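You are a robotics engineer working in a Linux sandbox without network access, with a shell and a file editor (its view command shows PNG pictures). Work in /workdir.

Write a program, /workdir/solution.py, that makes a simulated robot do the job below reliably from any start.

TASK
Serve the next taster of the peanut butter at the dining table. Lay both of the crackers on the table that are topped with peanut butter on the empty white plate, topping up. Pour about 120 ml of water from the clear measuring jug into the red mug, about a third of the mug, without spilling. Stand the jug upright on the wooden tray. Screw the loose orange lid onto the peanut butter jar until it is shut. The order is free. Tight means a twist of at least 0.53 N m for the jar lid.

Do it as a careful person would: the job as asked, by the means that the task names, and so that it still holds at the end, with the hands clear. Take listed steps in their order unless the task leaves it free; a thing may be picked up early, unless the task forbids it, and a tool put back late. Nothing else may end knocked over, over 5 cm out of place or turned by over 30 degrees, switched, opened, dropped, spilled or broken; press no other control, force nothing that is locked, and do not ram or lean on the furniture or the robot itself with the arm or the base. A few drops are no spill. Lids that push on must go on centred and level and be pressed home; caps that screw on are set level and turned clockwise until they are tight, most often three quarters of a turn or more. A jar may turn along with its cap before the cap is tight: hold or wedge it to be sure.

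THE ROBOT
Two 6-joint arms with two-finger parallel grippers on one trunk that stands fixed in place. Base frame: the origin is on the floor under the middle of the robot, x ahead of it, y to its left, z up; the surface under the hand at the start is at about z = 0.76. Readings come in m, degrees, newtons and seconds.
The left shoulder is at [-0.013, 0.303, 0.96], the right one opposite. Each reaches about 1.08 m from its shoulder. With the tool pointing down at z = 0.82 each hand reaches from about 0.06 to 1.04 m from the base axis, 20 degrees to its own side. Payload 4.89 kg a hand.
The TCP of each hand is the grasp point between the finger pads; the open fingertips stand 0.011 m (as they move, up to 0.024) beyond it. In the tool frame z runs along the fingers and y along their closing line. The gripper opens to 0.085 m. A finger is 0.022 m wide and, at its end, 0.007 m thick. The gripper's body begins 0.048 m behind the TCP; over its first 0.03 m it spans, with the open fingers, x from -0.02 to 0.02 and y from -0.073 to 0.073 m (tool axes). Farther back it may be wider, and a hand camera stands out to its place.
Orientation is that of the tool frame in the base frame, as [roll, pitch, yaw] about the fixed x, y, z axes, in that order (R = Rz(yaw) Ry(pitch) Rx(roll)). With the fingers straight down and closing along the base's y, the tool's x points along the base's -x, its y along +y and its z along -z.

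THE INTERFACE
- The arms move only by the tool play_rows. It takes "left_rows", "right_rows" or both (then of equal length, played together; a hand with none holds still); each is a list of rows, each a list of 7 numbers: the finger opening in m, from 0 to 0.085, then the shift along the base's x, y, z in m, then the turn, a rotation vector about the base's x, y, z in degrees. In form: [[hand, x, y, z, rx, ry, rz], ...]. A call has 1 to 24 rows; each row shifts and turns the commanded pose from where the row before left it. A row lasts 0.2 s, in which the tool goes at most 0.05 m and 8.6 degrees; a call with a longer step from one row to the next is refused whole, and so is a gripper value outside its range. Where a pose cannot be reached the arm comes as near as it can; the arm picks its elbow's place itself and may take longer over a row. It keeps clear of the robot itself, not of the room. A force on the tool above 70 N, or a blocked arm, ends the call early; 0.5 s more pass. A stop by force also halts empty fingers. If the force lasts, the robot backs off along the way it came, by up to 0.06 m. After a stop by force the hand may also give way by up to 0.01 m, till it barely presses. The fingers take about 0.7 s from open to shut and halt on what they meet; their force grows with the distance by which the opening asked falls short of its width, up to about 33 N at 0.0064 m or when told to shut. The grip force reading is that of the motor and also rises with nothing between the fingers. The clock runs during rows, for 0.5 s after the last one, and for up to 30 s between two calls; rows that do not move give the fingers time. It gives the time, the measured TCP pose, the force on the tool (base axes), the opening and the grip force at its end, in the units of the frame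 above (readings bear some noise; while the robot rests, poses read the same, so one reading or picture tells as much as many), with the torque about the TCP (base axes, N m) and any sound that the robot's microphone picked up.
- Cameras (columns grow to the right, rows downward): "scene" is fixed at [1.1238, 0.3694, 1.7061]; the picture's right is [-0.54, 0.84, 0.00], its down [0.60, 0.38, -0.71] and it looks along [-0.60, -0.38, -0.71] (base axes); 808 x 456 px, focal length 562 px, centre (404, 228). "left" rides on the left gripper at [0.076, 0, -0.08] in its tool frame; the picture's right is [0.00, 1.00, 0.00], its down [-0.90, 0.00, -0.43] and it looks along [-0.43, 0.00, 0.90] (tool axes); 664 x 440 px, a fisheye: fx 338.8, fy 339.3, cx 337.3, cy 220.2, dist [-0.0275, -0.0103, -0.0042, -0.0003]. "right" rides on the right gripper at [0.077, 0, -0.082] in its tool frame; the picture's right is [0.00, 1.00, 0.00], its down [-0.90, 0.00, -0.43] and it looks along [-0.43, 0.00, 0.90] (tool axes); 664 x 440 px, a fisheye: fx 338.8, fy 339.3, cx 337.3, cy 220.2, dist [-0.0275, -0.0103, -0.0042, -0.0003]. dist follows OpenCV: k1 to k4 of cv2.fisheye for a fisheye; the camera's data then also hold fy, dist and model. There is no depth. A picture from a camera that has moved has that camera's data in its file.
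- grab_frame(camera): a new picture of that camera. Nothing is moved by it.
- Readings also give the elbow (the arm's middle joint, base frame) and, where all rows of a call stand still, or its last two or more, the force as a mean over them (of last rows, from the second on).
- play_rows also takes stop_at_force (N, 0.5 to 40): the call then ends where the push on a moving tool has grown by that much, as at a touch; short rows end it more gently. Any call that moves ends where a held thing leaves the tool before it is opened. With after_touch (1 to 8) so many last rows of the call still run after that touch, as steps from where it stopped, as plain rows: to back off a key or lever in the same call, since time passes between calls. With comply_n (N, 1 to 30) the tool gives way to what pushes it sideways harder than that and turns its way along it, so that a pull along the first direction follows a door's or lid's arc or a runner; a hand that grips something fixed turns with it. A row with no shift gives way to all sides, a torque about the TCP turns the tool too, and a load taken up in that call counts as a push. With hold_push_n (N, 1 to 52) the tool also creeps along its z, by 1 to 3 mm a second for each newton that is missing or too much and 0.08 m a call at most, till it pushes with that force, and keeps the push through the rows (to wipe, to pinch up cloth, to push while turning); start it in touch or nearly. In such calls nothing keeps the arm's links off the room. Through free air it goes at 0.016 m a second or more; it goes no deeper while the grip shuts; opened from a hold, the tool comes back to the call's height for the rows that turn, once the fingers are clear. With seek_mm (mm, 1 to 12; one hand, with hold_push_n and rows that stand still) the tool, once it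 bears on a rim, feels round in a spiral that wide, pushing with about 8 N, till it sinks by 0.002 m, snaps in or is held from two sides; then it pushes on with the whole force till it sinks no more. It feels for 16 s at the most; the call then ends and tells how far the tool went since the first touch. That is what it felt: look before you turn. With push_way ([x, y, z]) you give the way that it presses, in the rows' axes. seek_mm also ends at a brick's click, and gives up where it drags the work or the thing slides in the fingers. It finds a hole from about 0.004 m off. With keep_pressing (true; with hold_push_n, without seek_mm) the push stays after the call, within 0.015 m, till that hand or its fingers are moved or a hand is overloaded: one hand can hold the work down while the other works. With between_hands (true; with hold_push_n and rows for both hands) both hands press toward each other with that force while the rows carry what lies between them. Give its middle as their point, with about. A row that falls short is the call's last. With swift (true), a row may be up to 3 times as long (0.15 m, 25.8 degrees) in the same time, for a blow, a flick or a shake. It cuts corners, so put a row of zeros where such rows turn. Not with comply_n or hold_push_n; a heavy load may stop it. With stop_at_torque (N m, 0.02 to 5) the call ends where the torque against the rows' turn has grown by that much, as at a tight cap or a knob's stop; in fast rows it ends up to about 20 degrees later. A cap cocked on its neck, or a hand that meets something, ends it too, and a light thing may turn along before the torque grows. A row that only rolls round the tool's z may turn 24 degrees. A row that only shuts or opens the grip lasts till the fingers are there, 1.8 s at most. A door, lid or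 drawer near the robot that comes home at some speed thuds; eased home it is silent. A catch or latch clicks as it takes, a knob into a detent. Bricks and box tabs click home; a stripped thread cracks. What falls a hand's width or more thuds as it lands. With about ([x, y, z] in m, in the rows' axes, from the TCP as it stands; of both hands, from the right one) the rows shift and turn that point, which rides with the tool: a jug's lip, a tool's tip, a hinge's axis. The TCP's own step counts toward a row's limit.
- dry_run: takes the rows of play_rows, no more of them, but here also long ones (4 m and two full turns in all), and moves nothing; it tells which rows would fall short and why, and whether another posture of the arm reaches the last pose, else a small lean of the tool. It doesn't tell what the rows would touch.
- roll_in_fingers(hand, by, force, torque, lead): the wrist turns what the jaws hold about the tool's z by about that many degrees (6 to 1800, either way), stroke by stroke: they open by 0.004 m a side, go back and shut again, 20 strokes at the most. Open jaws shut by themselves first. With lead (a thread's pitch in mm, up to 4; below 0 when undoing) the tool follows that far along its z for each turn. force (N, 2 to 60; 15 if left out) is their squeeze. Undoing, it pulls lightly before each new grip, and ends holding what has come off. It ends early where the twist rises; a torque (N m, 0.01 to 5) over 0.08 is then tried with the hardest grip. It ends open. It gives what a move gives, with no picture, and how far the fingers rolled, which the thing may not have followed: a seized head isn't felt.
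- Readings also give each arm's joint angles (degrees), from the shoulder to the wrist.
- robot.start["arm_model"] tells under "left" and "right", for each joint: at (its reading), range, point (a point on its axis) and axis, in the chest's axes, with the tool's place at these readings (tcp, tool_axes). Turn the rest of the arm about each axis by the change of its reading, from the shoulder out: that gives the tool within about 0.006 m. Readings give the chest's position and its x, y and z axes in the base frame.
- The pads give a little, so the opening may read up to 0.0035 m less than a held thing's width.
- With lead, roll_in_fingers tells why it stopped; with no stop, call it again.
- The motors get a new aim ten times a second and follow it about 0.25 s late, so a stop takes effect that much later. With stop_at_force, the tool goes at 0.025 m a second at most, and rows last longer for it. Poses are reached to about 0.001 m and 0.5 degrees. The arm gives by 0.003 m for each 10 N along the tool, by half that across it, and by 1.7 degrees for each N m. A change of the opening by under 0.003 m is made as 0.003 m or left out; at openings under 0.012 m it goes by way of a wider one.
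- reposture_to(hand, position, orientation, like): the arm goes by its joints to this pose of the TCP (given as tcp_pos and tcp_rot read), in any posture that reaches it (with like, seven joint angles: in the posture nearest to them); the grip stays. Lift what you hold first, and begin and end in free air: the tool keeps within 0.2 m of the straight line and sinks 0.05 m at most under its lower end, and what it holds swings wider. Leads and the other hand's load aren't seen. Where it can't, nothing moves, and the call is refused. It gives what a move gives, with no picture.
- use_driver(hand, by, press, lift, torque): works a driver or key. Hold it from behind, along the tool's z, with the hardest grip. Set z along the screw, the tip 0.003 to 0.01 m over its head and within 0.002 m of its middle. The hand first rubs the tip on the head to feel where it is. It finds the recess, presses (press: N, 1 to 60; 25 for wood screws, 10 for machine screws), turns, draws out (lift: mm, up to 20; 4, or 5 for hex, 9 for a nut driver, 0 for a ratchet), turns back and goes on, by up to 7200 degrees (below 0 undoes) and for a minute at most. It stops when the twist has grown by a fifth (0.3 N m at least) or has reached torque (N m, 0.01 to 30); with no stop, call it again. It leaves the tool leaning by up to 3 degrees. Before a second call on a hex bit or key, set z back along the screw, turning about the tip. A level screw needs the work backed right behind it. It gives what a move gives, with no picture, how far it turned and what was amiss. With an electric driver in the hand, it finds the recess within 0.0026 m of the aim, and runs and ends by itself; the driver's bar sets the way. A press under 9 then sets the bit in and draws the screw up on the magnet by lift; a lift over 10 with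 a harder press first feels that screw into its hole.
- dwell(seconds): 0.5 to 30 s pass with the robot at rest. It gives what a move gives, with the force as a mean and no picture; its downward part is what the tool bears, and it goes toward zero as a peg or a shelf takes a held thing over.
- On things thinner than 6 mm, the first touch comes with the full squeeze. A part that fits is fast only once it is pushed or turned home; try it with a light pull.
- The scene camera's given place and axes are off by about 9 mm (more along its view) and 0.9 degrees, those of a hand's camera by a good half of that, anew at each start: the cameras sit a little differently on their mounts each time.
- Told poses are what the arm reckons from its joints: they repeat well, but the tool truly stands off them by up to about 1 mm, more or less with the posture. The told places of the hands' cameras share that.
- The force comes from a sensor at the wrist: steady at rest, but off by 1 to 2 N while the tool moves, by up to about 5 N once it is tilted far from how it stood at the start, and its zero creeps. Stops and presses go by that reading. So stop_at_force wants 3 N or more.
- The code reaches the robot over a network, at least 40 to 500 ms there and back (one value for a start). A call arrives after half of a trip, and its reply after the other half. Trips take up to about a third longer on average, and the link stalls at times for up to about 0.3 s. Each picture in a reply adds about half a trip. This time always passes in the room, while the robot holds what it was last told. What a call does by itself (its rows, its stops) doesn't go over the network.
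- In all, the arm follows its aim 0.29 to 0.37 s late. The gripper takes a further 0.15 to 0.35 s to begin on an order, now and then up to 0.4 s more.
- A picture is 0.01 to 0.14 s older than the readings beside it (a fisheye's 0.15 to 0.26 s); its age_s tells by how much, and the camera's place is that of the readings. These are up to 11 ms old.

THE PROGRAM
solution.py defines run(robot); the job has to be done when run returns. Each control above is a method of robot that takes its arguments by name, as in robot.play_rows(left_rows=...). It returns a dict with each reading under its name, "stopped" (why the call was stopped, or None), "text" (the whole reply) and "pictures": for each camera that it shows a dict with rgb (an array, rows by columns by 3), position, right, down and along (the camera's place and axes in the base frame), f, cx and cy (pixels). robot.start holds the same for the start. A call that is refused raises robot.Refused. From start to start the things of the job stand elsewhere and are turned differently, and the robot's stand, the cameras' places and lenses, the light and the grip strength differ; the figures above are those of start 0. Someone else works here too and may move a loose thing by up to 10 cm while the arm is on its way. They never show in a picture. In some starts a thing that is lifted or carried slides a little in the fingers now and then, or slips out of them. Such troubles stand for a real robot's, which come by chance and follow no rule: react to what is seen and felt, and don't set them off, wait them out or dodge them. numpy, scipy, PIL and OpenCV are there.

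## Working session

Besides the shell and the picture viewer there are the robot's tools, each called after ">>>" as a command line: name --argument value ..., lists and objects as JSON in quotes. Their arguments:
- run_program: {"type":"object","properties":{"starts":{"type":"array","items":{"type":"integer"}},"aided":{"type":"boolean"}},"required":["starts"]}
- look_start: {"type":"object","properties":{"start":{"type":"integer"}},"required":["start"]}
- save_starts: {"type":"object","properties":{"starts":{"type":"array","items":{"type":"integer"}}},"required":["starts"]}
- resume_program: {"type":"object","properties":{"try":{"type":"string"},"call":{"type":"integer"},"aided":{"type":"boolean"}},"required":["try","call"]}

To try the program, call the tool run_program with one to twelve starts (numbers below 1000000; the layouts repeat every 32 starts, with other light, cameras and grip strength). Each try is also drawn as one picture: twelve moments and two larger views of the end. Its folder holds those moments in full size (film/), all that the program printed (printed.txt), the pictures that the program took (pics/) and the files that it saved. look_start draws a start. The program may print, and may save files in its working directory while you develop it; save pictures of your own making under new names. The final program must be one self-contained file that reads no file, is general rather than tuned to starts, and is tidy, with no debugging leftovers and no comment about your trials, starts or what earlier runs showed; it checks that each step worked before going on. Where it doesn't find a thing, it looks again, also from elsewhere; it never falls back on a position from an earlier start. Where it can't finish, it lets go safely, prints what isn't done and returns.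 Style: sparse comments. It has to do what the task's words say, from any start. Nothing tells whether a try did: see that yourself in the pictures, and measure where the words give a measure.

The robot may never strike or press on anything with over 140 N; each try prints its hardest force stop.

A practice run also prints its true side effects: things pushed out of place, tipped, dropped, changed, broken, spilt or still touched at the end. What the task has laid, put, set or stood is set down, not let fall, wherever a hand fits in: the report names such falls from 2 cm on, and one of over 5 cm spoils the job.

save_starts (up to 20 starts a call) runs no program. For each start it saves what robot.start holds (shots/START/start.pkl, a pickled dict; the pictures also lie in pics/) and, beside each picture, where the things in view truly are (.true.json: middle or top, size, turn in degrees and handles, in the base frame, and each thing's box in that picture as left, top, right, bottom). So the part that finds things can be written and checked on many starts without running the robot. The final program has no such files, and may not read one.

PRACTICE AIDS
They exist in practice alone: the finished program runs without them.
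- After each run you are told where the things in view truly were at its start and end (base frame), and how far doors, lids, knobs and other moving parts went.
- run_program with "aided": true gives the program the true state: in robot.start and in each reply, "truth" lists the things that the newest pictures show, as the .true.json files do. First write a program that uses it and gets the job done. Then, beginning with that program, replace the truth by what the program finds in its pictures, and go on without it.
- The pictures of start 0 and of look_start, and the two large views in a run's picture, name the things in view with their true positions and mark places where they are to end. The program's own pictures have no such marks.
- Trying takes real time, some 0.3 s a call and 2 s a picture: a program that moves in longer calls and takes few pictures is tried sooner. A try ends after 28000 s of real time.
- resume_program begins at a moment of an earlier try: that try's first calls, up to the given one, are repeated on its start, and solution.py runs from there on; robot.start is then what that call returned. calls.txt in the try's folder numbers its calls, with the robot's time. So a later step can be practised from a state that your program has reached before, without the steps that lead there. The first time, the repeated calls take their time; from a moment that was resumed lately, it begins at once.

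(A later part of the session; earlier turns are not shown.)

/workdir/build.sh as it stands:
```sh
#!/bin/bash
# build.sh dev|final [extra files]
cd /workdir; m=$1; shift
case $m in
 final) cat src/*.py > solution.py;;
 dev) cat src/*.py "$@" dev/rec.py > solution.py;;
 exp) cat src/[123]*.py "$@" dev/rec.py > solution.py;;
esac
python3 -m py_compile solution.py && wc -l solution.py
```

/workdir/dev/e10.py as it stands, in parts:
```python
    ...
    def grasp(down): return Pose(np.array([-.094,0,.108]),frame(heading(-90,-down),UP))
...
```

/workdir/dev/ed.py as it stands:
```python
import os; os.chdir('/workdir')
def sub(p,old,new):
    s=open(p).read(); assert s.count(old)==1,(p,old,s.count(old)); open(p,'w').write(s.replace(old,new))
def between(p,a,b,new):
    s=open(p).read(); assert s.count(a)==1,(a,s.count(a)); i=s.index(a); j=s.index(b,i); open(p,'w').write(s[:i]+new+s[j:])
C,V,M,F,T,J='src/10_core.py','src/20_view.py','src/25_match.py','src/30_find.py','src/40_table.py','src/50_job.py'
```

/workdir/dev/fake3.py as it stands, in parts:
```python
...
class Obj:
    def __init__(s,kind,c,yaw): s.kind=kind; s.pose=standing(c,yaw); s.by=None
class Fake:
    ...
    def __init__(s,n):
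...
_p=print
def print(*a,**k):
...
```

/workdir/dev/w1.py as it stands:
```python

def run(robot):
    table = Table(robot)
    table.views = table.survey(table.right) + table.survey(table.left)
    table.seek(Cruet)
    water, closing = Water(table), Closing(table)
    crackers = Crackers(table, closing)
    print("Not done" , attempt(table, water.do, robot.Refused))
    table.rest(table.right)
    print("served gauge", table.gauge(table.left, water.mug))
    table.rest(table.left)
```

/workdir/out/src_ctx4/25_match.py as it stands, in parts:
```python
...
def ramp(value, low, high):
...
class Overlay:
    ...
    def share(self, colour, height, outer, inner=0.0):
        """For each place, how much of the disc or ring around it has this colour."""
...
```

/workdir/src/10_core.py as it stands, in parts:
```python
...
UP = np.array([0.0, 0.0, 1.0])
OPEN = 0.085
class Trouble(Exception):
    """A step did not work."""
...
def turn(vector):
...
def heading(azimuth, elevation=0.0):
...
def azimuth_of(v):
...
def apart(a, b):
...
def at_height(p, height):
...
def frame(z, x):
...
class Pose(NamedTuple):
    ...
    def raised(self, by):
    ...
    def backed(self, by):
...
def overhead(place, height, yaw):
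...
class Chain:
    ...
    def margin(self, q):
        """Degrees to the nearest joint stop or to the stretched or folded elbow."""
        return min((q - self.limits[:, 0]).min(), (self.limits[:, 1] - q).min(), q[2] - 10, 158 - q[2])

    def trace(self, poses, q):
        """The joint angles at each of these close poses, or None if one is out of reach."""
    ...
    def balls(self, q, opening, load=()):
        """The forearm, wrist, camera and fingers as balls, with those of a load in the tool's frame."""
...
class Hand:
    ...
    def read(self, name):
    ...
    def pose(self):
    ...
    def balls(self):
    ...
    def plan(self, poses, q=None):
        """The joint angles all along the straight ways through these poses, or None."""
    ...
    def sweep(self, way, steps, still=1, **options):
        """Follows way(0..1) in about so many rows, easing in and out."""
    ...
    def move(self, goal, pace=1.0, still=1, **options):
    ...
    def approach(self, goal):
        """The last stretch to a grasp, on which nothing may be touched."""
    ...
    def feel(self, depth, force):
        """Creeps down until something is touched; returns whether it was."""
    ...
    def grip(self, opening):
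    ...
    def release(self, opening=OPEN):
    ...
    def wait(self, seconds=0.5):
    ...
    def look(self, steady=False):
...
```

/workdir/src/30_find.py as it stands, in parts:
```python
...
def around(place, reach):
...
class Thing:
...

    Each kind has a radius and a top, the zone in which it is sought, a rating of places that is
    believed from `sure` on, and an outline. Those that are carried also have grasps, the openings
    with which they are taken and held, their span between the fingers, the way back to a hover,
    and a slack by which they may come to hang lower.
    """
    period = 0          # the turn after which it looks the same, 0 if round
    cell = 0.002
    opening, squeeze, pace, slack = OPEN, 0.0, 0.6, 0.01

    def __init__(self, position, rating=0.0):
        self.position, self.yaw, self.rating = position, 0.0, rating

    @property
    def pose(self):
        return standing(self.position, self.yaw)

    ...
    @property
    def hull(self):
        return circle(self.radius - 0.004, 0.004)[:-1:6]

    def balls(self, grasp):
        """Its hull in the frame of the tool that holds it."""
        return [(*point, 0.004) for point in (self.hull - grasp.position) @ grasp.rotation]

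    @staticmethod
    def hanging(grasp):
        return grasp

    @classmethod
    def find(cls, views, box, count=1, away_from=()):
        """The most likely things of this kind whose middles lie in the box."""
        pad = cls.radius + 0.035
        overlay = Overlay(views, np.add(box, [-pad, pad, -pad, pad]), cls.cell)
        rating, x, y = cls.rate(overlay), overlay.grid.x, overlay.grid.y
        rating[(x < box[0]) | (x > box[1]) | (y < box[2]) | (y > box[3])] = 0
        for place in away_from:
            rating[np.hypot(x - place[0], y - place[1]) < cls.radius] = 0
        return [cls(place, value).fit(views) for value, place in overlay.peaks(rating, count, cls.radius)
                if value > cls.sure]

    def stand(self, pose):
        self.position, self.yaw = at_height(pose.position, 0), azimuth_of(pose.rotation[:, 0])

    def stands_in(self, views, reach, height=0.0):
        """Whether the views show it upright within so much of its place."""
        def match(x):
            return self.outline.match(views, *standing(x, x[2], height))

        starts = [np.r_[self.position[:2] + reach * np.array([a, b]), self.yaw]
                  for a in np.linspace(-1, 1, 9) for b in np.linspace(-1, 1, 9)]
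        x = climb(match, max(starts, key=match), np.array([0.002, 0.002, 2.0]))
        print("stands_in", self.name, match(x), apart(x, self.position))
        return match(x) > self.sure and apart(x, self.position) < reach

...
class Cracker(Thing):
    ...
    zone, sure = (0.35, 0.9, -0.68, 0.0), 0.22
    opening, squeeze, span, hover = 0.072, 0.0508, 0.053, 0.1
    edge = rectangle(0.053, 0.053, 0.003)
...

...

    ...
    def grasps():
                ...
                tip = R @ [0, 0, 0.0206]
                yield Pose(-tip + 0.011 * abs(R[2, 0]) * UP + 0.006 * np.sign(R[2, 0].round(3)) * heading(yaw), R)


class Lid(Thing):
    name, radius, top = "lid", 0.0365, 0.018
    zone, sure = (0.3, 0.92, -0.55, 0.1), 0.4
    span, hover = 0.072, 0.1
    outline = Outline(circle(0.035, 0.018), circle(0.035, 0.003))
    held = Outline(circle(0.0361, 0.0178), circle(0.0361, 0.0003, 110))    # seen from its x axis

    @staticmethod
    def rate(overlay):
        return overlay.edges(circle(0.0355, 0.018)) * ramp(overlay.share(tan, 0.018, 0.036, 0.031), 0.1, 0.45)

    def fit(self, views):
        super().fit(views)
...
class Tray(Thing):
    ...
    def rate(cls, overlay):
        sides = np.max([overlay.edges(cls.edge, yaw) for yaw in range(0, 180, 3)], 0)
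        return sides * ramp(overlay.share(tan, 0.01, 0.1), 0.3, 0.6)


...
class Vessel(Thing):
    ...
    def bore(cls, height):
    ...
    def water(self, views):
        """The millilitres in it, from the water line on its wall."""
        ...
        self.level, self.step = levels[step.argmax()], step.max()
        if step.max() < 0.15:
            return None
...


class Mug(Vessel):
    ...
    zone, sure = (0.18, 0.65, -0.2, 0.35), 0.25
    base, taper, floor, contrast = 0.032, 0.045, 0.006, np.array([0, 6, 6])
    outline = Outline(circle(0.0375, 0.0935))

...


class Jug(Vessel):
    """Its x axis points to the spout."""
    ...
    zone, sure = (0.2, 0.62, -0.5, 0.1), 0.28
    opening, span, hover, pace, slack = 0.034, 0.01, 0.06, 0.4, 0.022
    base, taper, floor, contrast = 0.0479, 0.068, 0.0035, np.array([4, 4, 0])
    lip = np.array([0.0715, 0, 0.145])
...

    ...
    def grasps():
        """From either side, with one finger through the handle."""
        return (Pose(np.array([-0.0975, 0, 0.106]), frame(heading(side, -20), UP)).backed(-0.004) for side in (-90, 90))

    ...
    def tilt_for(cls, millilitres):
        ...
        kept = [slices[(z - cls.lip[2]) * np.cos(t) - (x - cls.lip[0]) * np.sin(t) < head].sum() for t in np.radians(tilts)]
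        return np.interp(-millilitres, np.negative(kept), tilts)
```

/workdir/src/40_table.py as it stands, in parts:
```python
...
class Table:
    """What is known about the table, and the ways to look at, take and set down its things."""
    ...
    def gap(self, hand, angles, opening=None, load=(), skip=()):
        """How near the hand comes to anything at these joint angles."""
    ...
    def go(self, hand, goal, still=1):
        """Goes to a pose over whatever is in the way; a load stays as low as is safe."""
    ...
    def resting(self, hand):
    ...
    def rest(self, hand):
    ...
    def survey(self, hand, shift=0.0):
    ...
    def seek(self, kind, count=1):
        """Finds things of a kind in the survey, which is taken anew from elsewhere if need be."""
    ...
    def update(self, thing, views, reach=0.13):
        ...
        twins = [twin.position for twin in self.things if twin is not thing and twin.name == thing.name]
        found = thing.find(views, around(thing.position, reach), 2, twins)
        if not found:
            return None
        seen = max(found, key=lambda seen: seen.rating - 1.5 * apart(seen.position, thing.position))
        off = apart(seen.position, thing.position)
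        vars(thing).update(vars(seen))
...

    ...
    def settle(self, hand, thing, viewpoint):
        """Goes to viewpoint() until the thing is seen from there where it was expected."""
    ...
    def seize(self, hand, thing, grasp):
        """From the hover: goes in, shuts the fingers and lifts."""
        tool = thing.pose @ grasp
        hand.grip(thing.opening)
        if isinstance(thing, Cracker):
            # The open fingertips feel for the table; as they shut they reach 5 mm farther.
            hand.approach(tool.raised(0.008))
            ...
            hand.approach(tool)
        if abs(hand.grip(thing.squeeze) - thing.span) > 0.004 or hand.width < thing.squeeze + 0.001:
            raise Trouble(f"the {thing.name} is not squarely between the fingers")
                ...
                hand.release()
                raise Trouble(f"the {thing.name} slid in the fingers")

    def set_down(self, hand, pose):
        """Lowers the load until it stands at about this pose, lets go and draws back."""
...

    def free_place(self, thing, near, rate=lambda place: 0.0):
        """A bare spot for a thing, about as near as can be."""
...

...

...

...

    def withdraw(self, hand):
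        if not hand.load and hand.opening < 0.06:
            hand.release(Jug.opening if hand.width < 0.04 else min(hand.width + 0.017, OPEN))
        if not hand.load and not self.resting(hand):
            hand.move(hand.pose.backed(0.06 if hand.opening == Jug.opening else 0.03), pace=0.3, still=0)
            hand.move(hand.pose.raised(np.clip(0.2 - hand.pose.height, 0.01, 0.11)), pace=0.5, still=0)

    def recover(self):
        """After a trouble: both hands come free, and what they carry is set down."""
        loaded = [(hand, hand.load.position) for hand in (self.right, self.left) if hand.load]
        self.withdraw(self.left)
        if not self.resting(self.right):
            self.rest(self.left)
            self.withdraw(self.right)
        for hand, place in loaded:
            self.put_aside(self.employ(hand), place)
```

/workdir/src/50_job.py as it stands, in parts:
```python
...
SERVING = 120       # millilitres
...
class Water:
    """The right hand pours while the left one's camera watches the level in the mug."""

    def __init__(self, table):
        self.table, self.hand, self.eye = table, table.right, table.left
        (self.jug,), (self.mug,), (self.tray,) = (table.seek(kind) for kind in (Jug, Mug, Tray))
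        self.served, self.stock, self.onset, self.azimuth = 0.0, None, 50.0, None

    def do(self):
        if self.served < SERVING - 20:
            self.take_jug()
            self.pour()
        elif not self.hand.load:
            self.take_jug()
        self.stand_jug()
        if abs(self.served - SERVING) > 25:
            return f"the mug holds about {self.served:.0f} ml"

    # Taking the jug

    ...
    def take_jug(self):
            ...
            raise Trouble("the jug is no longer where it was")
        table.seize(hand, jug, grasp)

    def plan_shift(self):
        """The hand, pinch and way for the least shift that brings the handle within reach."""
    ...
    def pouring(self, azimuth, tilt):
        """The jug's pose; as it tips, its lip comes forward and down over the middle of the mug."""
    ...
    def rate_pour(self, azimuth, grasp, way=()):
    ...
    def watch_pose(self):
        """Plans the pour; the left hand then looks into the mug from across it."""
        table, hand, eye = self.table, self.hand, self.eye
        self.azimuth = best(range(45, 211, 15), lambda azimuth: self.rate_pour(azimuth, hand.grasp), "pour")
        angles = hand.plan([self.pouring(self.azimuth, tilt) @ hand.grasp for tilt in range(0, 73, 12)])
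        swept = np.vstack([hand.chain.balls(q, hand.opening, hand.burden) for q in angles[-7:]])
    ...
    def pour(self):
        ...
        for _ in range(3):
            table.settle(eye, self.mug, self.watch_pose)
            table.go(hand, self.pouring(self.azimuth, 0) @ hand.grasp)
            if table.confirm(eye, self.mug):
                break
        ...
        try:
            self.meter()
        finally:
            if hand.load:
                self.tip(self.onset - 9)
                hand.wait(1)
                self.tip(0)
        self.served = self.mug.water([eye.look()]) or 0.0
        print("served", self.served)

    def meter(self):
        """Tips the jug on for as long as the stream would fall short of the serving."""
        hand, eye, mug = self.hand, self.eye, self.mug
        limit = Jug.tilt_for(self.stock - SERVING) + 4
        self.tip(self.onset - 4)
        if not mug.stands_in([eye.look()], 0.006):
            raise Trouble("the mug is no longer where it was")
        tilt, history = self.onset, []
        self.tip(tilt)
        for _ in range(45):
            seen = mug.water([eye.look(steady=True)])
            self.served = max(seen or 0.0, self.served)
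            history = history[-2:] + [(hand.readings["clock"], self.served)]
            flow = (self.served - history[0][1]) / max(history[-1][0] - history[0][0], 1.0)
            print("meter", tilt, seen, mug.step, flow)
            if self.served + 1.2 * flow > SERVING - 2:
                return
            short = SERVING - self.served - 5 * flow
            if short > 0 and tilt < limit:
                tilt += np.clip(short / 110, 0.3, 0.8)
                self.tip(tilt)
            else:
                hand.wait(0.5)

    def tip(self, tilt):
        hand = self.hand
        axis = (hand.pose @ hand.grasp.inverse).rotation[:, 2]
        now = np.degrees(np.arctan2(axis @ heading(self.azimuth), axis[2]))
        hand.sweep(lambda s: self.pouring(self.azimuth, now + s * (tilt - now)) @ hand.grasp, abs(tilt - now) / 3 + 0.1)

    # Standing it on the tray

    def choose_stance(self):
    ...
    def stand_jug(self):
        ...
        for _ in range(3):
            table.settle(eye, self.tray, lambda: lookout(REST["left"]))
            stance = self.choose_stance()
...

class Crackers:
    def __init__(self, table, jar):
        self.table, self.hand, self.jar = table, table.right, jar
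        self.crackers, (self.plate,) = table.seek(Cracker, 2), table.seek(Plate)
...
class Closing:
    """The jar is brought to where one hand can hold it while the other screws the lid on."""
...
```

```bash
cd /workdir && cp -r src out/src_ctx5 && cat > /tmp/p1.py <<'E'
exec(open('/workdir/dev/ed.py').read())
sub(C,'''        return min((q - self.limits[:, 0]).min(), (self.limits[:, 1] - q).min(), q[2] - 10, 158 - q[2])''',
'''        fold = 148 if q[3] > 230 else min(141 + 0.28 * max(q[3] - 90, 0), 158)
        return min((q - self.limits[:, 0]).min(), (self.limits[:, 1] - q).min(), q[2] - 10, fold - q[2])''')
sub(F,'''    @staticmethod
    def hanging(grasp):
        return grasp

''','''    @staticmethod
    def hanging(grasp, pried=0.0):
        """The grasp once it is lifted and has pried the fingers apart by so much."""
        return grasp

    def enter(self, hand, tool):
        """Brings the open fingers round it."""
        hand.approach(tool)

    def leave(self, hand, tool):
        hand.release(self.opening)
        hand.move(hand.pose.backed(self.hover), pace=0.4, still=0)

''')
sub(F,'''heading(yaw), R)


class Lid''','''heading(yaw), R)

    def enter(self, hand, tool):
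        """The open fingertips feel for the table; as they shut they reach 5 mm farther."""
        hand.approach(tool.raised(0.008))
        if not hand.feel(0.02, 3):
            raise Trouble("the table was not felt beside the cracker")
        hand.move(Pose(at_height(tool.position, hand.pose.height + 0.0053), tool.rotation))

    def leave(self, hand, tool):
        hand.release(0.064)
        hand.move(hand.pose.backed(self.hover), pace=0.4, still=0)


class Lid''')
sub(F,'''    opening, squeeze, pace, slack = OPEN, 0.0, 0.6, 0.01''','''    opening, squeeze, pace, slack, touch = OPEN, 0.0, 0.6, 0.01, 4.5''')
sub(F,'''    opening, squeeze, span, hover = 0.072, 0.0508, 0.053, 0.1''','''    opening, squeeze, span, hover, touch = 0.072, 0.0508, 0.053, 0.1, 3''')
sub(F,'ramp(overlay.share(tan, 0.01, 0.1), 0.3, 0.6)','ramp(overlay.share(tan, 0.01, 0.1), 0.05, 0.3)')
sub(F,'''        if step.max() < 0.15:''','''        if step.max() < self.clear:''')
sub(F,'''    base, taper, floor, contrast = 0.032, 0.045, 0.006, np.array([0, 6, 6])''','''    base, taper, floor, contrast, clear = 0.032, 0.045, 0.006, np.array([0, 6, 6]), 0.2''')
sub(F,'''    base, taper, floor, contrast = 0.0479, 0.068, 0.0035, np.array([4, 4, 0])''','''    base, taper, floor, contrast, clear = 0.0479, 0.068, 0.0035, np.array([4, 4, 0]), 0.15''')
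sub(F,'opening, span, hover, pace, slack = 0.034,','opening, span, hover, pace, slack = 0.032,')
sub(F,'''        return (Pose(np.array([-0.0975, 0, 0.106]), frame(heading(side, -20), UP)).backed(-0.004) for side in (-90, 90))''',
'''        return (Pose(np.array([-0.0965, 0, 0.106]), frame(heading(side, -20), UP)).backed(-0.001) for side in (-90, 90))''')
between(F,'''    @staticmethod
    def hanging(grasp):
        """Its weight''','''        return np.interp(-millilitres''','''    @staticmethod
    def hanging(grasp, pried=0.0):
        """Its weight tips it forward, the more so if the handle levers the fingers apart."""
        return Pose(grasp.position, turn([0, -2.5 - 2200 * max(pried - 0.0004, 0), 0]) @ grasp.rotation)

    def enter(self, hand, tool):
        """The fingers half shut on the way in, so that their knuckles pass the wall."""
        hand.approach(tool.backed(0.013))
        hand.grip(0.018)
        hand.approach(tool.backed(-0.006))

    def leave(self, hand, tool):
        """If it hung low, the finger has to come down from under the handle's bow first."""
        hand.release(0.02)
        hand.approach(Pose(at_height(hand.pose.position, tool.height - 0.002), hand.pose.rotation))
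        hand.approach(hand.pose.backed(self.hover))

    @classmethod
    def keeps(cls, tilt):
        """The millilitres that stay in at a tilt."""
        x, z, t = np.arange(-0.06, 0.06, 5e-4)[:, None], np.arange(cls.floor, cls.top, 5e-4), np.radians(tilt)
        slices = 0.5 * np.sqrt(np.maximum(cls.bore(z) ** 2 - x ** 2, 0))
        head = 0.0055   # the water stands this high over the lip when the flow dies down
        return slices[(z - cls.lip[2]) * np.cos(t) - (x - cls.lip[0]) * np.sin(t) < head].sum()

    @classmethod
    def tilt_for(cls, millilitres):
        tilts = np.arange(88.0, 5, -1)
''')
sub(F,'''        return np.interp(-millilitres, np.negative(kept), tilts)''','''        return np.interp(millilitres, [cls.keeps(tilt) for tilt in tilts], tilts)''')

between(T,'''        if isinstance(thing, Cracker):
            # The open''','''        if abs(hand.grip(thing.squeeze)''','''        thing.enter(hand, tool)
''')
between(T,'''    def set_down(self, hand, pose):''','''    def free_place''','''    def set_down(self, hand, pose, rim=0.0):
        """Lowers the load until it stands at about this pose, lets go and draws back."""
        thing, tool = hand.load, pose @ hand.grasp
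        drop = max(thing.slack, rim) + 0.01
        self.go(hand, tool.raised(drop))
        if not hand.feel(drop + 0.025, thing.touch):
            raise Trouble(f"nothing was felt under the {thing.name}")
        early = hand.pose.height - tool.height
        if early > thing.slack:
            hand.grasp = hand.grasp.raised(thing.slack / 2)
            hand.move(hand.pose.raised(0.03), pace=0.2)
            raise Trouble(f"the {thing.name} met something too soon")
        thing.leave(hand, tool)

''')
between(T,'''    def withdraw(self, hand):''','''    def recover''','''    def withdraw(self, hand):
        """Brings an empty hand away from whatever it is round."""
        narrow = hand.width < 0.04
        if hand.opening < 0.06:
            hand.release(0.02 if narrow else min(hand.width + 0.017, OPEN))
        hand.move(hand.pose.backed(0.06 if narrow else 0.03), pace=0.3, still=0)
        hand.move(hand.pose.raised(np.clip(0.2 - hand.pose.height, 0.01, 0.11)), pace=0.5, still=0)

''')
between(T,'''        self.withdraw(self.left)
        if not self.resting(self.right):''','''        for hand, place in loaded:''','''        if not self.left.load and not self.resting(self.left):
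            self.withdraw(self.left)
        if not self.resting(self.right):
            self.rest(self.left)
            if not self.right.load:
                self.withdraw(self.right)
''')
sub(T,'''        found = thing.find(views, around(thing.position, reach), 2, twins)
        if not found:
            return None
        seen = max(found, key=lambda seen: seen.rating - 1.5 * apart(seen.position, thing.position))
''','''
        def belief(seen):
            return seen.rating - 1.5 * min(apart(seen.position, thing.position), 0.1)

        seen = max(thing.find(views, around(thing.position, reach), 2, twins), key=belief, default=None)
        if seen is None or (len(views) == 1 and belief(seen) < thing.sure):
            return None
''')

between(J,'''        self.served, self.stock, self.onset''','''    # Taking the jug''','''        self.served, self.stock, self.onset, self.azimuth = 0.0, None, 50.0, None
        self.grasp, self.span = None, None

    def do(self):
        self.take_jug()
        for _ in range(3):
            if self.served < SERVING - 12:
                self.pour()
        self.stand_jug()
        if abs(self.served - SERVING) > 20:
            return f"the mug holds about {self.served:.0f} ml"

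''')
sub(J,'''        table.seize(hand, jug, grasp)

''','''        self.grasp, self.span = grasp, table.seize(hand, jug, grasp)

    def check_sag(self):
        self.hand.grasp = Jug.hanging(self.grasp, self.hand.width - self.span)

''')
sub(T,'''        """From the hover: goes in, shuts the fingers and lifts."""''','''        """From the hover: goes in, shuts the fingers and lifts; returns the width that was gripped."""''')
sub(T,'''        if abs(hand.grip(thing.squeeze) - thing.span) > 0.004 or hand.width < thing.squeeze + 0.001:''','''        width = hand.grip(thing.squeeze)
        if abs(width - thing.span) > 0.004 or width < thing.squeeze + 0.001:''')
sub(T,'''                raise Trouble(f"the {thing.name} slid in the fingers")
''','''                raise Trouble(f"the {thing.name} slid in the fingers")
        return width
''')
sub(J,'''            table.settle(eye, self.mug, self.watch_pose)
''','''            table.settle(eye, self.mug, self.watch_pose)
            self.check_sag()
''')
between(J,'''        try:
            self.meter()''','''    # Standing it on the tray''','''        try:
            self.meter()
        finally:
            if hand.load:
                self.tip(self.onset - 9)
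                hand.wait(1)
                self.tip(0)
        self.served = self.mug.water([eye.look()]) or self.served
        print("served", self.served)

    def meter(self):
        """Tips the jug on for as long as the stream would fall short of the serving."""
        hand, eye, mug = self.hand, self.eye, self.mug
        enough = Jug.tilt_for(self.stock - SERVING)
        for tilt in (self.onset - 14, self.onset - 4):
            self.tip(tilt)
        if not mug.stands_in([eye.look()], 0.006):
            raise Trouble("the mug is no longer where it was")
        tilt, history, sighted = self.onset, [], False
        self.tip(tilt)
        for _ in range(45):
            seen = mug.water([eye.look(steady=True)])
            if seen and seen < self.stock - Jug.keeps(tilt + 4):
                self.served, sighted = max(seen, self.served - 5), True
            history = history[-2:] + [(hand.readings["clock"], self.served)]
            flow = max(self.served - history[0][1], 0) / max(history[-1][0] - history[0][0], 1.0)
            print("meter", tilt, seen, mug.step, flow, hand.width)
            if self.served + 1.2 * flow > SERVING - 2:
                return
            short = SERVING - self.served - 5 * flow
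            if short > 0 and tilt < enough + 4 * sighted:
                tilt += np.clip(short / 110, 0.3, 0.8)
                self.tip(tilt)
            else:
                hand.wait(0.5)
        if not sighted:
            self.served = self.stock - Jug.keeps(tilt)

    def tip(self, tilt):
        hand = self.hand
        self.check_sag()
        axis = (hand.pose @ hand.grasp.inverse).rotation[:, 2]
        now = np.degrees(np.arctan2(axis @ heading(self.azimuth), axis[2]))
        hand.sweep(lambda s: self.pouring(self.azimuth, now + s * (tilt - now)) @ hand.grasp, abs(tilt - now) / 3 + 0.1)

''')
between(J,'''            table.settle(eye, self.tray''','''class Crackers''','''            table.settle(eye, tray, lambda: overhead((max(tray.position[0], 0.4), tray.position[1] + 0.06), 0.46, 90))
            self.check_sag()
            stance = self.choose_stance()
            table.go(hand, (stance @ hand.grasp).raised(0.09), still=0)
            if tray.stands_in([eye.look()], 0.02):
                break
        else:
            raise Trouble("the tray does not stay in its place")
        self.check_sag()
        table.set_down(hand, stance, rim=Tray.top)
        self.jug.stand(stance)
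        print("stands", self.jug.stands_in([hand.look(), eye.look(steady=True)], 0.03, Tray.floor))


''')
sub(J,'''        table, hand, eye = self.table, self.hand, self.eye
        for _ in range(3):
            table.settle(eye, tray''','''        table, hand, eye, tray = self.table, self.hand, self.eye, self.tray
        for _ in range(3):
            table.settle(eye, tray''')
sub(J,'''    def __init__(self, table, jar):
        self.table, self.hand, self.jar = table, table.right, jar''','''    def __init__(self, table):
        self.table, self.hand = table, table.right''')
sub(J,'Crackers(table, closing)','Crackers(table)')
sub('dev/w1.py','Crackers(table, closing)','Crackers(table)')
E
python3 /tmp/p1.py && ./build.sh dev && cat dev/fake3.py
```

```text
1759 solution.py
# kinematic stand-in with truth-based finders: fake3.py N... [-v] [-m]
import sys,os,pickle,glob,time,traceback; os.chdir('/workdir'); sys.path.insert(0,'dev')
from tab import truth
for f in sorted(glob.glob('src/*.py')): exec(compile(open(f).read(),f,'exec'))
np.set_printoptions(precision=3,suppress=True,linewidth=170)
class Obj:
    def __init__(s,kind,c,yaw): s.kind=kind; s.pose=standing(c,yaw); s.by=None
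class Fake:
    class Refused(Exception): pass
    def __init__(s,n):
        s.start=pickle.load(open(f'shots/{n}/start.pkl','rb')); s.st=dict(s.start); s.t=0; s.calls=0; s.pics=0
        s.arm={h:Chain(s.start['arm_model'][h],np.array([0,0,.96])) for h in('left','right')}; s.q={h:s.arm[h].rest.copy() for h in s.arm}
        s.w={h:OPEN for h in s.arm}; s.O=[]; s.screwed=0; s.mug=0; s.hold={}; s.note=[]; s.arms=(9,); s.tilt=0; s.low=(9,)
        T=truth(n); rng=s.rng=np.random.default_rng(n+int(os.environ.get('SEED',0)))
        g=lambda nm:[t for t in T if t['name']==nm and not(nm=='mug' and t['centre'][0]>.6)]
        for K,nm in((Cracker,'topped cracker'),(Jar,'peanut butter jar'),(Plate,'snack plate'),(Mug,'mug'),(Jug,'measuring jug'),(Tray,'wooden tray')):
            for t in g(nm): s.O.append(Obj(K,np.array(t['centre'])-{Mug:.019,Jug:.015}.get(K,0)*heading(t['yaw']),t['yaw']+180*(K is Jug)))
        s.O.append(Obj(Lid,np.array(g('snack plate')[0]['centre'])+[-.021,-.176,0],0)); s.O[-1].pose=s.O[-1].pose
        s.O.append(Obj(Cruet,np.array(g('mini pumpkin')[0]['centre'])+[.239,.019,0],0)); s.up=False
        if '-m' in sys.argv:
            for _ in range(200):
                o=s.O[rng.integers(len(s.O)-1)]; p=o.pose.position+rng.uniform(.05,.1)*heading(rng.uniform(0,360)); rad=lambda k:{Tray:.15,Mug:.05}.get(k,k.radius)
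                if p[0]>.2+rad(o.kind) and p[1]>s.O[-1].pose.position[1]+.13 and all(apart(p,a.pose.position)>rad(a.kind)+rad(o.kind)+.01 for a in s.O if a is not o): o.pose=Pose(p,o.pose.rotation); print('moved',o.kind.name,p); break
        s.jar0=[o for o in s.O if o.kind is Jar][0].pose
    def floor(s,o):
        for a in s.O:
            if a.kind in(Plate,Tray) and apart(a.pose.position,o.pose.position)<.08: return a.kind.floor
            if o.kind is Lid and a.kind is Jar and apart(a.pose.position,o.pose.position)<.01: return .084
        return 0
    def play_rows(s,**k):
        s.calls+=1; why=None
        for h in s.arm:
            if h+'_rows' not in k: continue
            p,R=s.arm[h].forward(s.q[h])[:2]; assert 1<=len(k[h+'_rows'])<=24
            for r in k[h+'_rows']:
                assert np.linalg.norm(r[1:4])<=.05 and np.linalg.norm(r[4:])<=8.6 and 0<=r[0]<=.085,r
                p=p+r[1:4]; R=turn(r[4:])@R; q=s.arm[h].inverse((p,R),s.q[h]); s.t+=max(.2,np.linalg.norm(r[1:4])/.025 if 'stop_at_force' in k else 0)
                assert q is not None and s.arm[h].margin(q)>0,(h,p,q,s.q[h]); s.q[h]=q; tool=Pose(p,R)
                near=[o for o in s.O if hasattr(o.kind,'span') and np.linalg.norm((o.pose@Pose(np.array({Jug:[-.088,0,.11],Jar:[0,0,.06]}.get(o.kind,[0,0,.01])),np.eye(3))).position-p)<(.045 if o.kind is Jar else .025)]
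                span=lambda o:.048 if o.kind is Jug and R[2,2]<-.9 else o.kind.span
                near.sort(key=lambda o:o.kind is not Lid)
                if s.screwed>250 and h=='right': near=[o for o in near if o.kind is Jar]
                if s.w[h] in(.072,.053,.048,.0705,.01) and s.hold.get(h): near=[s.hold[h]]
                if near and r[0]<span(near[0]):
                    o=near[0]
                    if s.hold.get(h) is not o:
                        if o.kind is Lid and o.by: o.pose=o.pose@Pose(.018*UP,turn([180,0,0])); s.up=True
                        o.by=h; o.g=tool.inverse@o.pose; s.hold[h]=o
                        if o.kind is Jug: s.note.append(('A' if span(o)>.02 else 'E'+'-+'[int(o.g.rotation[2,1]>0)])+h[0]+str(round(azimuth_of(R[:,2]))))
                        if o.kind is Jug and span(o)<.02: o.g=Jug.hanging(o.g.inverse).inverse
                    s.w[h]=span(o)
                else:
                    if s.hold.get(h) and s.hold[h].kind is Jug: s.note.append('>'+str(round(azimuth_of(R[:,2]))))
                    s.w[h]=r[0]; s.hold[h]=None
                    for o in s.O:
                        if o.by==h: o.by=None
                held=[o for o in s.O if o.by==h]
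                for o in held:
                    o.pose=tool@o.g
                    if o.kind is Lid and s.floor(o)>.05 and h=='left' and o.pose.height<.09:
                        s.screwed-=r[6]
                        if 'stop_at_torque' in k and s.screwed>260: why='torque grew by the amount asked'
                    if 'stop_at_force' in k and o.pose.height<=s.floor(o) and r[3]<0: why='force changed by as much as was asked'
                if not held and 'stop_at_force' in k and tool.height<.0155 and r[3]<0: why='force changed by as much as was asked'
                posts=STAND+[P for o in s.O if not o.by and (apart(o.pose.position,p)>.1 or o.kind is Cruet) and o.kind not in(Tray,) for P in o.kind(o.pose.position).posts]
                gap=clearance(s.arm[h].balls(q,s.w[h]),posts)
                if gap<s.low[0]: s.low=(float(round(gap,3)),h,p.round(2),[f.name for f in traceback.extract_stack()[4:-2]][-4:])
                oh='left' if h=='right' else 'right'; g2=separation(s.arm[h].balls(q,s.w[h]),np.vstack([s.arm[oh].balls(s.q[oh],s.w[oh]),s.arm[oh].upper_balls(s.q[oh])]))
                if g2<s.arms[0] and not {"hand_over","screw","seat_lid","let_go"}&{f.name for f in traceback.extract_stack()}: s.arms=(float(round(g2,3)),h,[f.name for f in traceback.extract_stack()[4:-2]][-5:-1])
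                for o in held:
                    if o.kind is Jug and (tl:=np.degrees(np.arccos(min(1,o.pose.rotation[2,2]))))>s.tilt:
                        s.tilt=tl; s.az=round(azimuth_of(o.pose.rotation[:,2])); s.mug=max(0,(tl-Jug.tilt_for(410))*22)
                if why: break
            s.st[h+'_tcp_pos']=list(p.round(4)); s.st[h+'_tcp_rot']=list(Rotation.from_matrix(R).as_euler('xyz',degrees=True)); s.st[h+'_joint angles']=list(np.insert(q,2,0)); s.t+=.9; s.st['clock']=s.t
            s.st[h+'_grip_width']=s.w[h]; s.st[h+'_moment']=[0,0,max(0,s.screwed-259)*.2*(s.w['left']<.08)]
            if '-v' in sys.argv: print(h,p.round(3),q.round(0),[f.name for f in traceback.extract_stack()[4:-2]][-4:])
        return dict(s.st,stopped=why)
    def dwell(s,seconds): s.t+=seconds; s.calls+=1; s.st['clock']=s.t; return {**s.st,'left_mean force':[0,0,0],'right_mean force':[0,0,0]}
def _find(cls,views,box,count=1,away_from=()):
    out=[]
    for o in F.O:
        p=o.pose.position
        if issubclass(cls,o.kind) and box[0]<=p[0]<=box[1] and box[2]<=p[1]<=box[3] and all(apart(p,a)>.03 for a in away_from):
            t=cls(at_height(p,0),.6); t.yaw=azimuth_of(o.pose.rotation[:,0])%cls.period if cls.period else 0
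            if cls is Lid: t.top_up=F.up
            out.append(t)
    return out[:count]
def _look(h,steady=False): F.pics+=1; h.wait(); return None
Thing.find=classmethod(_find); Thing.fit=lambda s,v:s; Hand.look=_look; calibrate=lambda v,b:np.zeros(6); Table.check_hold=lambda s,h,o:None; Thing.stands_in=lambda s,v,r,h=0:any(isinstance(s,o.kind) and apart(o.pose.position,s.position)<r for o in F.O)
Outline.match=lambda *a:.6
def _water(s,v):
    s.level=s.step=0
    if isinstance(s,Jug): return 410
    return F.mug or None
Vessel.water=_water
_p=print
def print(*a,**k):
    if '-v' in sys.argv or str(a[0]).startswith(('Trouble','Not','moved','>')): _p(*a,**k)
for n in [int(a) for a in sys.argv[1:] if a[0]!='-']:
    F=Fake(n); t0=time.time()
    try: run(F)
    except Exception: traceback.print_exc()
    jar=[o for o in F.O if o.kind is Jar][0].pose
    print('>',n,'time',round(F.t),'calls',F.calls,'pics',F.pics,'cpu',round(time.time()-t0),'jar',round(apart(jar[0],F.jar0[0]),3),round(np.linalg.norm(turn_vector(jar[1]@F.jar0[1].T))),*F.note,'pour',getattr(F,'az',0),round(F.mug),'gap',F.low[0],F.low[3][0],'arms',*F.arms)
```

```bash
cd /workdir && cat > /tmp/p2.py <<'E'
exec(open('/workdir/dev/ed.py').read())
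between(J,'''        self.take_jug()
        for _ in range(3):
            if self.served''','''        if abs(self.served - SERVING) > 20''','''        if not self.hand.load and apart(self.jug.position, self.tray.position) > 0.1:
            self.take_jug()
        if self.hand.load:
            for _ in range(3):
                if self.served < SERVING - 12:
                    self.pour()
            self.stand_jug()
        if not self.jug.stands_in([self.hand.look(), self.eye.look(steady=True)], 0.03, Tray.floor):
            return "the jug was not seen upright on the tray"
''')
sub(J,'''        self.jug.stand(stance)
        print("stands", self.jug.stands_in([hand.look(), eye.look(steady=True)], 0.03, Tray.floor))
''','')
E
python3 /tmp/p2.py && ./build.sh dev && (python3 dev/fake3.py $(seq 0 15) > /tmp/f1.txt 2>&1 & python3 dev/fake3.py $(seq 16 31) > /tmp/f2.txt 2>&1; wait; cat /tmp/f1.txt /tmp/f2.txt | cut -c1-200)
```

```text
1761 solution.py
> 0 time 487 calls 243 pics 61 cpu 11 jar 0.0 0 E-r148 >121 pour 165 121 gap 0.012 enter arms 0.101 right ['stand_jug', 'go', 'move']
> 1 time 483 calls 242 pics 61 cpu 9 jar 0.0 0 E+r-95 >149 pour 105 121 gap 0.012 enter arms 0.031 left ['gauge', 'looks', 'go', 'move']
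> 2 time 473 calls 238 pics 61 cpu 10 jar 0.0 0 E-r149 >106 pour -165 121 gap 0.012 enter arms 0.032 left ['gauge', 'looks', 'go', 'move']
> 3 time 486 calls 242 pics 61 cpu 10 jar 0.0 0 E+r172 >149 pour 90 121 gap 0.012 enter arms 0.076 right ['stand_jug', 'go', 'move']
> 4 time 514 calls 254 pics 63 cpu 10 jar 0.0 0 Al16 >76 E+r166 >164 pour 105 121 gap 0.012 enter arms 0.023 left ['take_jug', 'shift_jug', 'go', 'move']
Trouble: there is no way to pour
Trouble: there is no way to pour
Trouble: there is no way to pour
Trouble: there is no way to pour
Not done: water: there is no way to pour
> 5 time 507 calls 237 pics 40 cpu 8 jar 0.0 0 E-r-169 >-168 E-r-169 >-168 E-r-169 >-168 E-r-169 >-168 pour -79 0 gap 0.0 hold_jar arms 0.092 left ['hold_jar', 'go', 'move']
> 6 time 476 calls 239 pics 60 cpu 9 jar 0.0 0 E-r-153 >106 pour -165 121 gap 0.008 enter arms 0.075 right ['pour', 'meter', 'tip']
> 7 time 486 calls 242 pics 61 cpu 9 jar 0.0 0 E+r-93 >149 pour 90 121 gap 0.009 take_jug arms 0.087 left ['pour', 'settle', 'go', 'move']
> 8 time 500 calls 247 pics 61 cpu 9 jar 0.0 0 E-r-178 >121 pour 165 121 gap 0.006 stand_jug arms 0.12 left ['hold_jar', 'go', 'move']
> 9 time 501 calls 246 pics 61 cpu 9 jar 0.0 0 E-r-122 >106 pour 165 121 gap 0.006 enter arms -0.015 left ['pour', 'settle', 'go', 'move']
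Trouble: the left arm has no clear way to [0.14 0.12 0.92]
Trouble: the left arm has no clear way to [0.14 0.12 0.92]
Trouble: the left arm has no clear way to [0.14 0.12 0.92]
Trouble: the left arm has no clear way to [0.14 0.12 0.92]
Not done: water: the left arm has no clear way to [0.14 0.12 0.92]
> 10 time 526 calls 240 pics 41 cpu 11 jar 0.0 0 E+r-79 >-80 E+r-79 >-80 E+r-79 >-80 E+r-79 >-80 pour -169 0 gap 0.012 enter arms 0.093 left ['hold_jar', 'go', 'move']
> 11 time 494 calls 245 pics 61 cpu 9 jar 0.0 0 E-r-99 >121 pour 165 121 gap 0.008 enter arms 0.096 left ['pour', 'settle', 'go', 'move']
> 12 time 519 calls 257 pics 63 cpu 9 jar 0.0 0 Ar-90 >-120 E-r150 >121 pour -180 121 gap 0.005 shift_jug arms 0.111 right ['stand_jug', 'go', 'move']
> 13 time 503 calls 246 pics 61 cpu 9 jar 0.0 0 E-r-70 >106 pour -165 121 gap -0.019 enter arms 0.037 right ['pour', 'go', 'move']
> 14 time 470 calls 237 pics 60 cpu 8 jar 0.0 0 E+r-179 >134 pour 60 121 gap 0.012 enter arms 0.119 right ['pour', 'meter', 'tip']
> 15 time 483 calls 242 pics 60 cpu 8 jar 0.0 0 E-r-176 >136 pour 165 121 gap 0.012 enter arms 0.094 right ['stand_jug', 'go', 'move']
> 16 time 488 calls 242 pics 61 cpu 11 jar 0.0 0 E-r139 >121 pour -165 121 gap 0.012 enter arms 0.049 left ['gauge', 'looks', 'go', 'move']
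> 17 time 497 calls 244 pics 61 cpu 11 jar 0.0 0 E+r-71 >149 pour 90 121 gap 0.012 enter arms 0.016 right ['take_jug', 'go', 'move']
> 18 time 489 calls 242 pics 61 cpu 10 jar 0.0 0 E-r-166 >106 pour 180 121 gap 0.012 enter arms 0.108 right ['pour', 'meter', 'tip']
> 19 time 495 calls 244 pics 61 cpu 10 jar 0.0 0 E+r-88 >149 pour 105 121 gap 0.009 enter arms 0.039 right ['pour', 'go', 'move']
> 20 time 479 calls 240 pics 61 cpu 10 jar 0.0 0 E-r174 >121 pour -150 121 gap 0.012 enter arms 0.075 right ['pour', 'meter', 'tip']
> 21 time 495 calls 245 pics 61 cpu 9 jar 0.0 0 E-r179 >106 pour 180 121 gap 0.012 enter arms 0.075 right ['pour', 'tip']
> 22 time 489 calls 243 pics 61 cpu 9 jar 0.0 0 E-r146 >121 pour -165 121 gap 0.012 enter arms 0.075 right ['pour', 'meter', 'tip']
> 23 time 487 calls 242 pics 61 cpu 9 jar 0.0 0 E-r-172 >121 pour 180 121 gap 0.012 enter arms 0.111 right ['stand_jug', 'go', 'move']
> 24 time 487 calls 244 pics 61 cpu 9 jar 0.0 0 E+r-133 >164 pour 105 121 gap 0.012 enter arms 0.007 left ['take_jug', 'settle', 'go', 'move']
> 25 time 504 calls 245 pics 61 cpu 10 jar 0.0 0 E-r-75 >136 pour 165 121 gap -0.016 enter arms 0.1 right ['stand_jug', 'go', 'move']
> 26 time 482 calls 241 pics 61 cpu 9 jar 0.0 0 E-r120 >106 pour 180 121 gap 0.012 enter arms 0.109 right ['pour', 'tip']
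> 27 time 480 calls 240 pics 60 cpu 9 jar 0.0 0 E-r-179 >106 pour 165 121 gap 0.012 enter arms 0.12 left ['hold_jar', 'go', 'move']
> 28 time 482 calls 241 pics 61 cpu 9 jar 0.0 0 E+r169 >149 pour 75 121 gap 0.012 enter arms 0.119 right ['pour', 'meter', 'tip']
> 29 time 472 calls 238 pics 60 cpu 9 jar 0.0 0 E+r-167 >149 pour 90 121 gap 0.012 enter arms 0.106 right ['pour', 'meter', 'tip']
> 30 time 478 calls 240 pics 60 cpu 8 jar 0.0 0 E-r156 >121 pour 180 121 gap 0.012 enter arms 0.106 right ['stand_jug', 'go', 'move']
> 31 time 488 calls 243 pics 60 cpu 9 jar 0.0 0 E-r-143 >106 pour 165 121 gap 0.012 enter arms 0.121 left ['hold_jar', 'go', 'move']
```

```bash
cd /workdir && cat > /tmp/d1.py <<'E'
import sys
src=open('/workdir/dev/fake3.py').read().split("for n in [int(a)")[0]
exec(src)
n=int(sys.argv[1])
old=Water.watch_pose
def wp(s):
    t=s.table; h=s.hand
    _p('jug',s.jug.position,s.jug.yaw,'mug',s.mug.position,'q',h.joints)
    for az in range(45,211,15):
        poses=[s.pouring(az,tl)@h.grasp for tl in range(0,73,12)]
        lead=h.plan([poses[0]]); ang=lead and h.chain.trace(poses,lead[-1])
        _p(az,'toolaz',round(azimuth_of(poses[0].rotation[:,2])),poses[0].position,bool(lead),bool(ang),ang and (round(t.gap(h,ang,load=s.jug.balls(h.grasp),skip=[s.mug,s.jug]),3),round(min(h.chain.margin(q) for q in ang))),s.rate_pour(az,h.grasp))
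    r=old(s); _p(s.azimuth,r); raise SystemExit
Water.watch_pose=wp
F=Fake(n)
t=Table(F); t.views=t.survey(t.right)+t.survey(t.left); t.seek(Cruet); w=Water(t); Closing(t); Crackers(t); w.do()
E
python3 /tmp/d1.py 5 2>&1 | tail -22 | cut -c1-170; python3 /tmp/d1.py 10 2>&1 | tail -18| cut -c1-170; python3 /tmp/d1.py 9 2>&1 | tail -18| cut -c1-170
```

```text
210 toolaz 121 [0.577 0.256 0.926] True True (np.float64(-0.017), 53) None
Traceback (most recent call last):
  File "/tmp/d1.py", line 16, in <module>
    t=Table(F); t.views=t.survey(t.right)+t.survey(t.left); t.seek(Cruet); w=Water(t); Closing(t); Crackers(t); w.do()
                                                                                                                ~~~~^^
  File "src/50_job.py", line 24, in do
    self.pour()
    ~~~~~~~~~^^
  File "src/50_job.py", line 152, in pour
    table.settle(eye, self.mug, self.watch_pose)
    ~~~~~~~~~~~~^^^^^^^^^^^^^^^^^^^^^^^^^^^^^^^^
  File "src/40_table.py", line 155, in settle
    self.go(hand, viewpoint(), still=0)
                  ~~~~~~~~~^^
  File "/tmp/d1.py", line 13, in wp
    r=old(s); _p(s.azimuth,r); raise SystemExit
  File "src/50_job.py", line 133, in watch_pose
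    self.azimuth = best(range(45, 211, 15), lambda azimuth: self.rate_pour(azimuth, hand.grasp), "pour")
                   ~~~~^^^^^^^^^^^^^^^^^^^^^^^^^^^^^^^^^^^^^^^^^^^^^^^^^^^^^^^^^^^^^^^^^^^^^^^^^^^^^^^^^
  File "src/40_table.py", line 26, in best
    raise OutOfReach(f"there is no way to {what}")
OutOfReach: there is no way to pour
jug [ 0.386 -0.062  0.76 ] -169.00000000000003 mug [0.256 0.083 0.76 ] q [ 46.665  45.903  73.774  61.06  139.003 -27.386]
45 toolaz 134 [ 0.077 -0.096  0.926] False False None None
60 toolaz 149 [ 0.129 -0.136  0.926] False False None None
75 toolaz 164 [ 0.19  -0.161  0.926] True True (np.float64(0.02), 14) 22.992408511674544
90 toolaz 179 [ 0.256 -0.17   0.926] True True (np.float64(0.042), 29) 38.23470713915594
105 toolaz -166 [ 0.321 -0.162  0.926] True True (np.float64(0.08), 44) 38.66716297655914
120 toolaz -151 [ 0.382 -0.137  0.926] True True (np.float64(0.115), 44) 38.0925126252907
135 toolaz -136 [ 0.435 -0.097  0.926] True True (np.float64(0.093), 36) None
150 toolaz -121 [ 0.475 -0.045  0.926] True True (np.float64(0.065), 31) None
165 toolaz -106 [0.501 0.016 0.926] True True (np.float64(0.069), 20) None
180 toolaz -91 [0.509 0.082 0.926] False False None None
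195 toolaz -76 [0.501 0.147 0.926] False False None None
210 toolaz -61 [0.476 0.208 0.926] False False None None
105 Pose(position=array([0.136, 0.115, 0.92 ]), rotation=array([[ 0.683, -0.259,  0.683],
       [-0.183, -0.966, -0.183],
       [ 0.707,  0.   , -0.707]]))
jug [ 0.294 -0.111  0.76 ] -32.00000000000002 mug [0.25  0.097 0.76 ] q [51.554 36.231 90.157 56.526 96.906  0.13 ]
45 toolaz -44 [ 0.071 -0.083  0.926] True True (np.float64(-0.112), 32) None
60 toolaz -29 [ 0.124 -0.123  0.926] True True (np.float64(-0.111), 15) None
75 toolaz -14 [ 0.185 -0.148  0.926] True True (np.float64(-0.132), 6) None
90 toolaz 1 [ 0.251 -0.156  0.926] False False None None
105 toolaz 16 [ 0.316 -0.147  0.926] False False None None
120 toolaz 31 [ 0.377 -0.122  0.926] False False None None
135 toolaz 46 [ 0.429 -0.081  0.926] False False None None
150 toolaz 61 [ 0.469 -0.029  0.926] False False None None
165 toolaz 76 [0.494 0.032 0.926] True True (np.float64(0.038), 9) 27.183289921271328
180 toolaz 91 [0.503 0.098 0.926] True True (np.float64(-0.001), 13) -2.0904861061840547
195 toolaz 106 [0.494 0.163 0.926] True True (np.float64(-0.012), 20) None
210 toolaz 121 [0.468 0.224 0.926] True True (np.float64(-0.017), 37) None
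165 Pose(position=array([0.312, 0.205, 0.92 ]), rotation=array([[-0.354, -0.866, -0.354],
       [-0.612,  0.5  , -0.612],
       [ 0.707, -0.   , -0.707]]))
```

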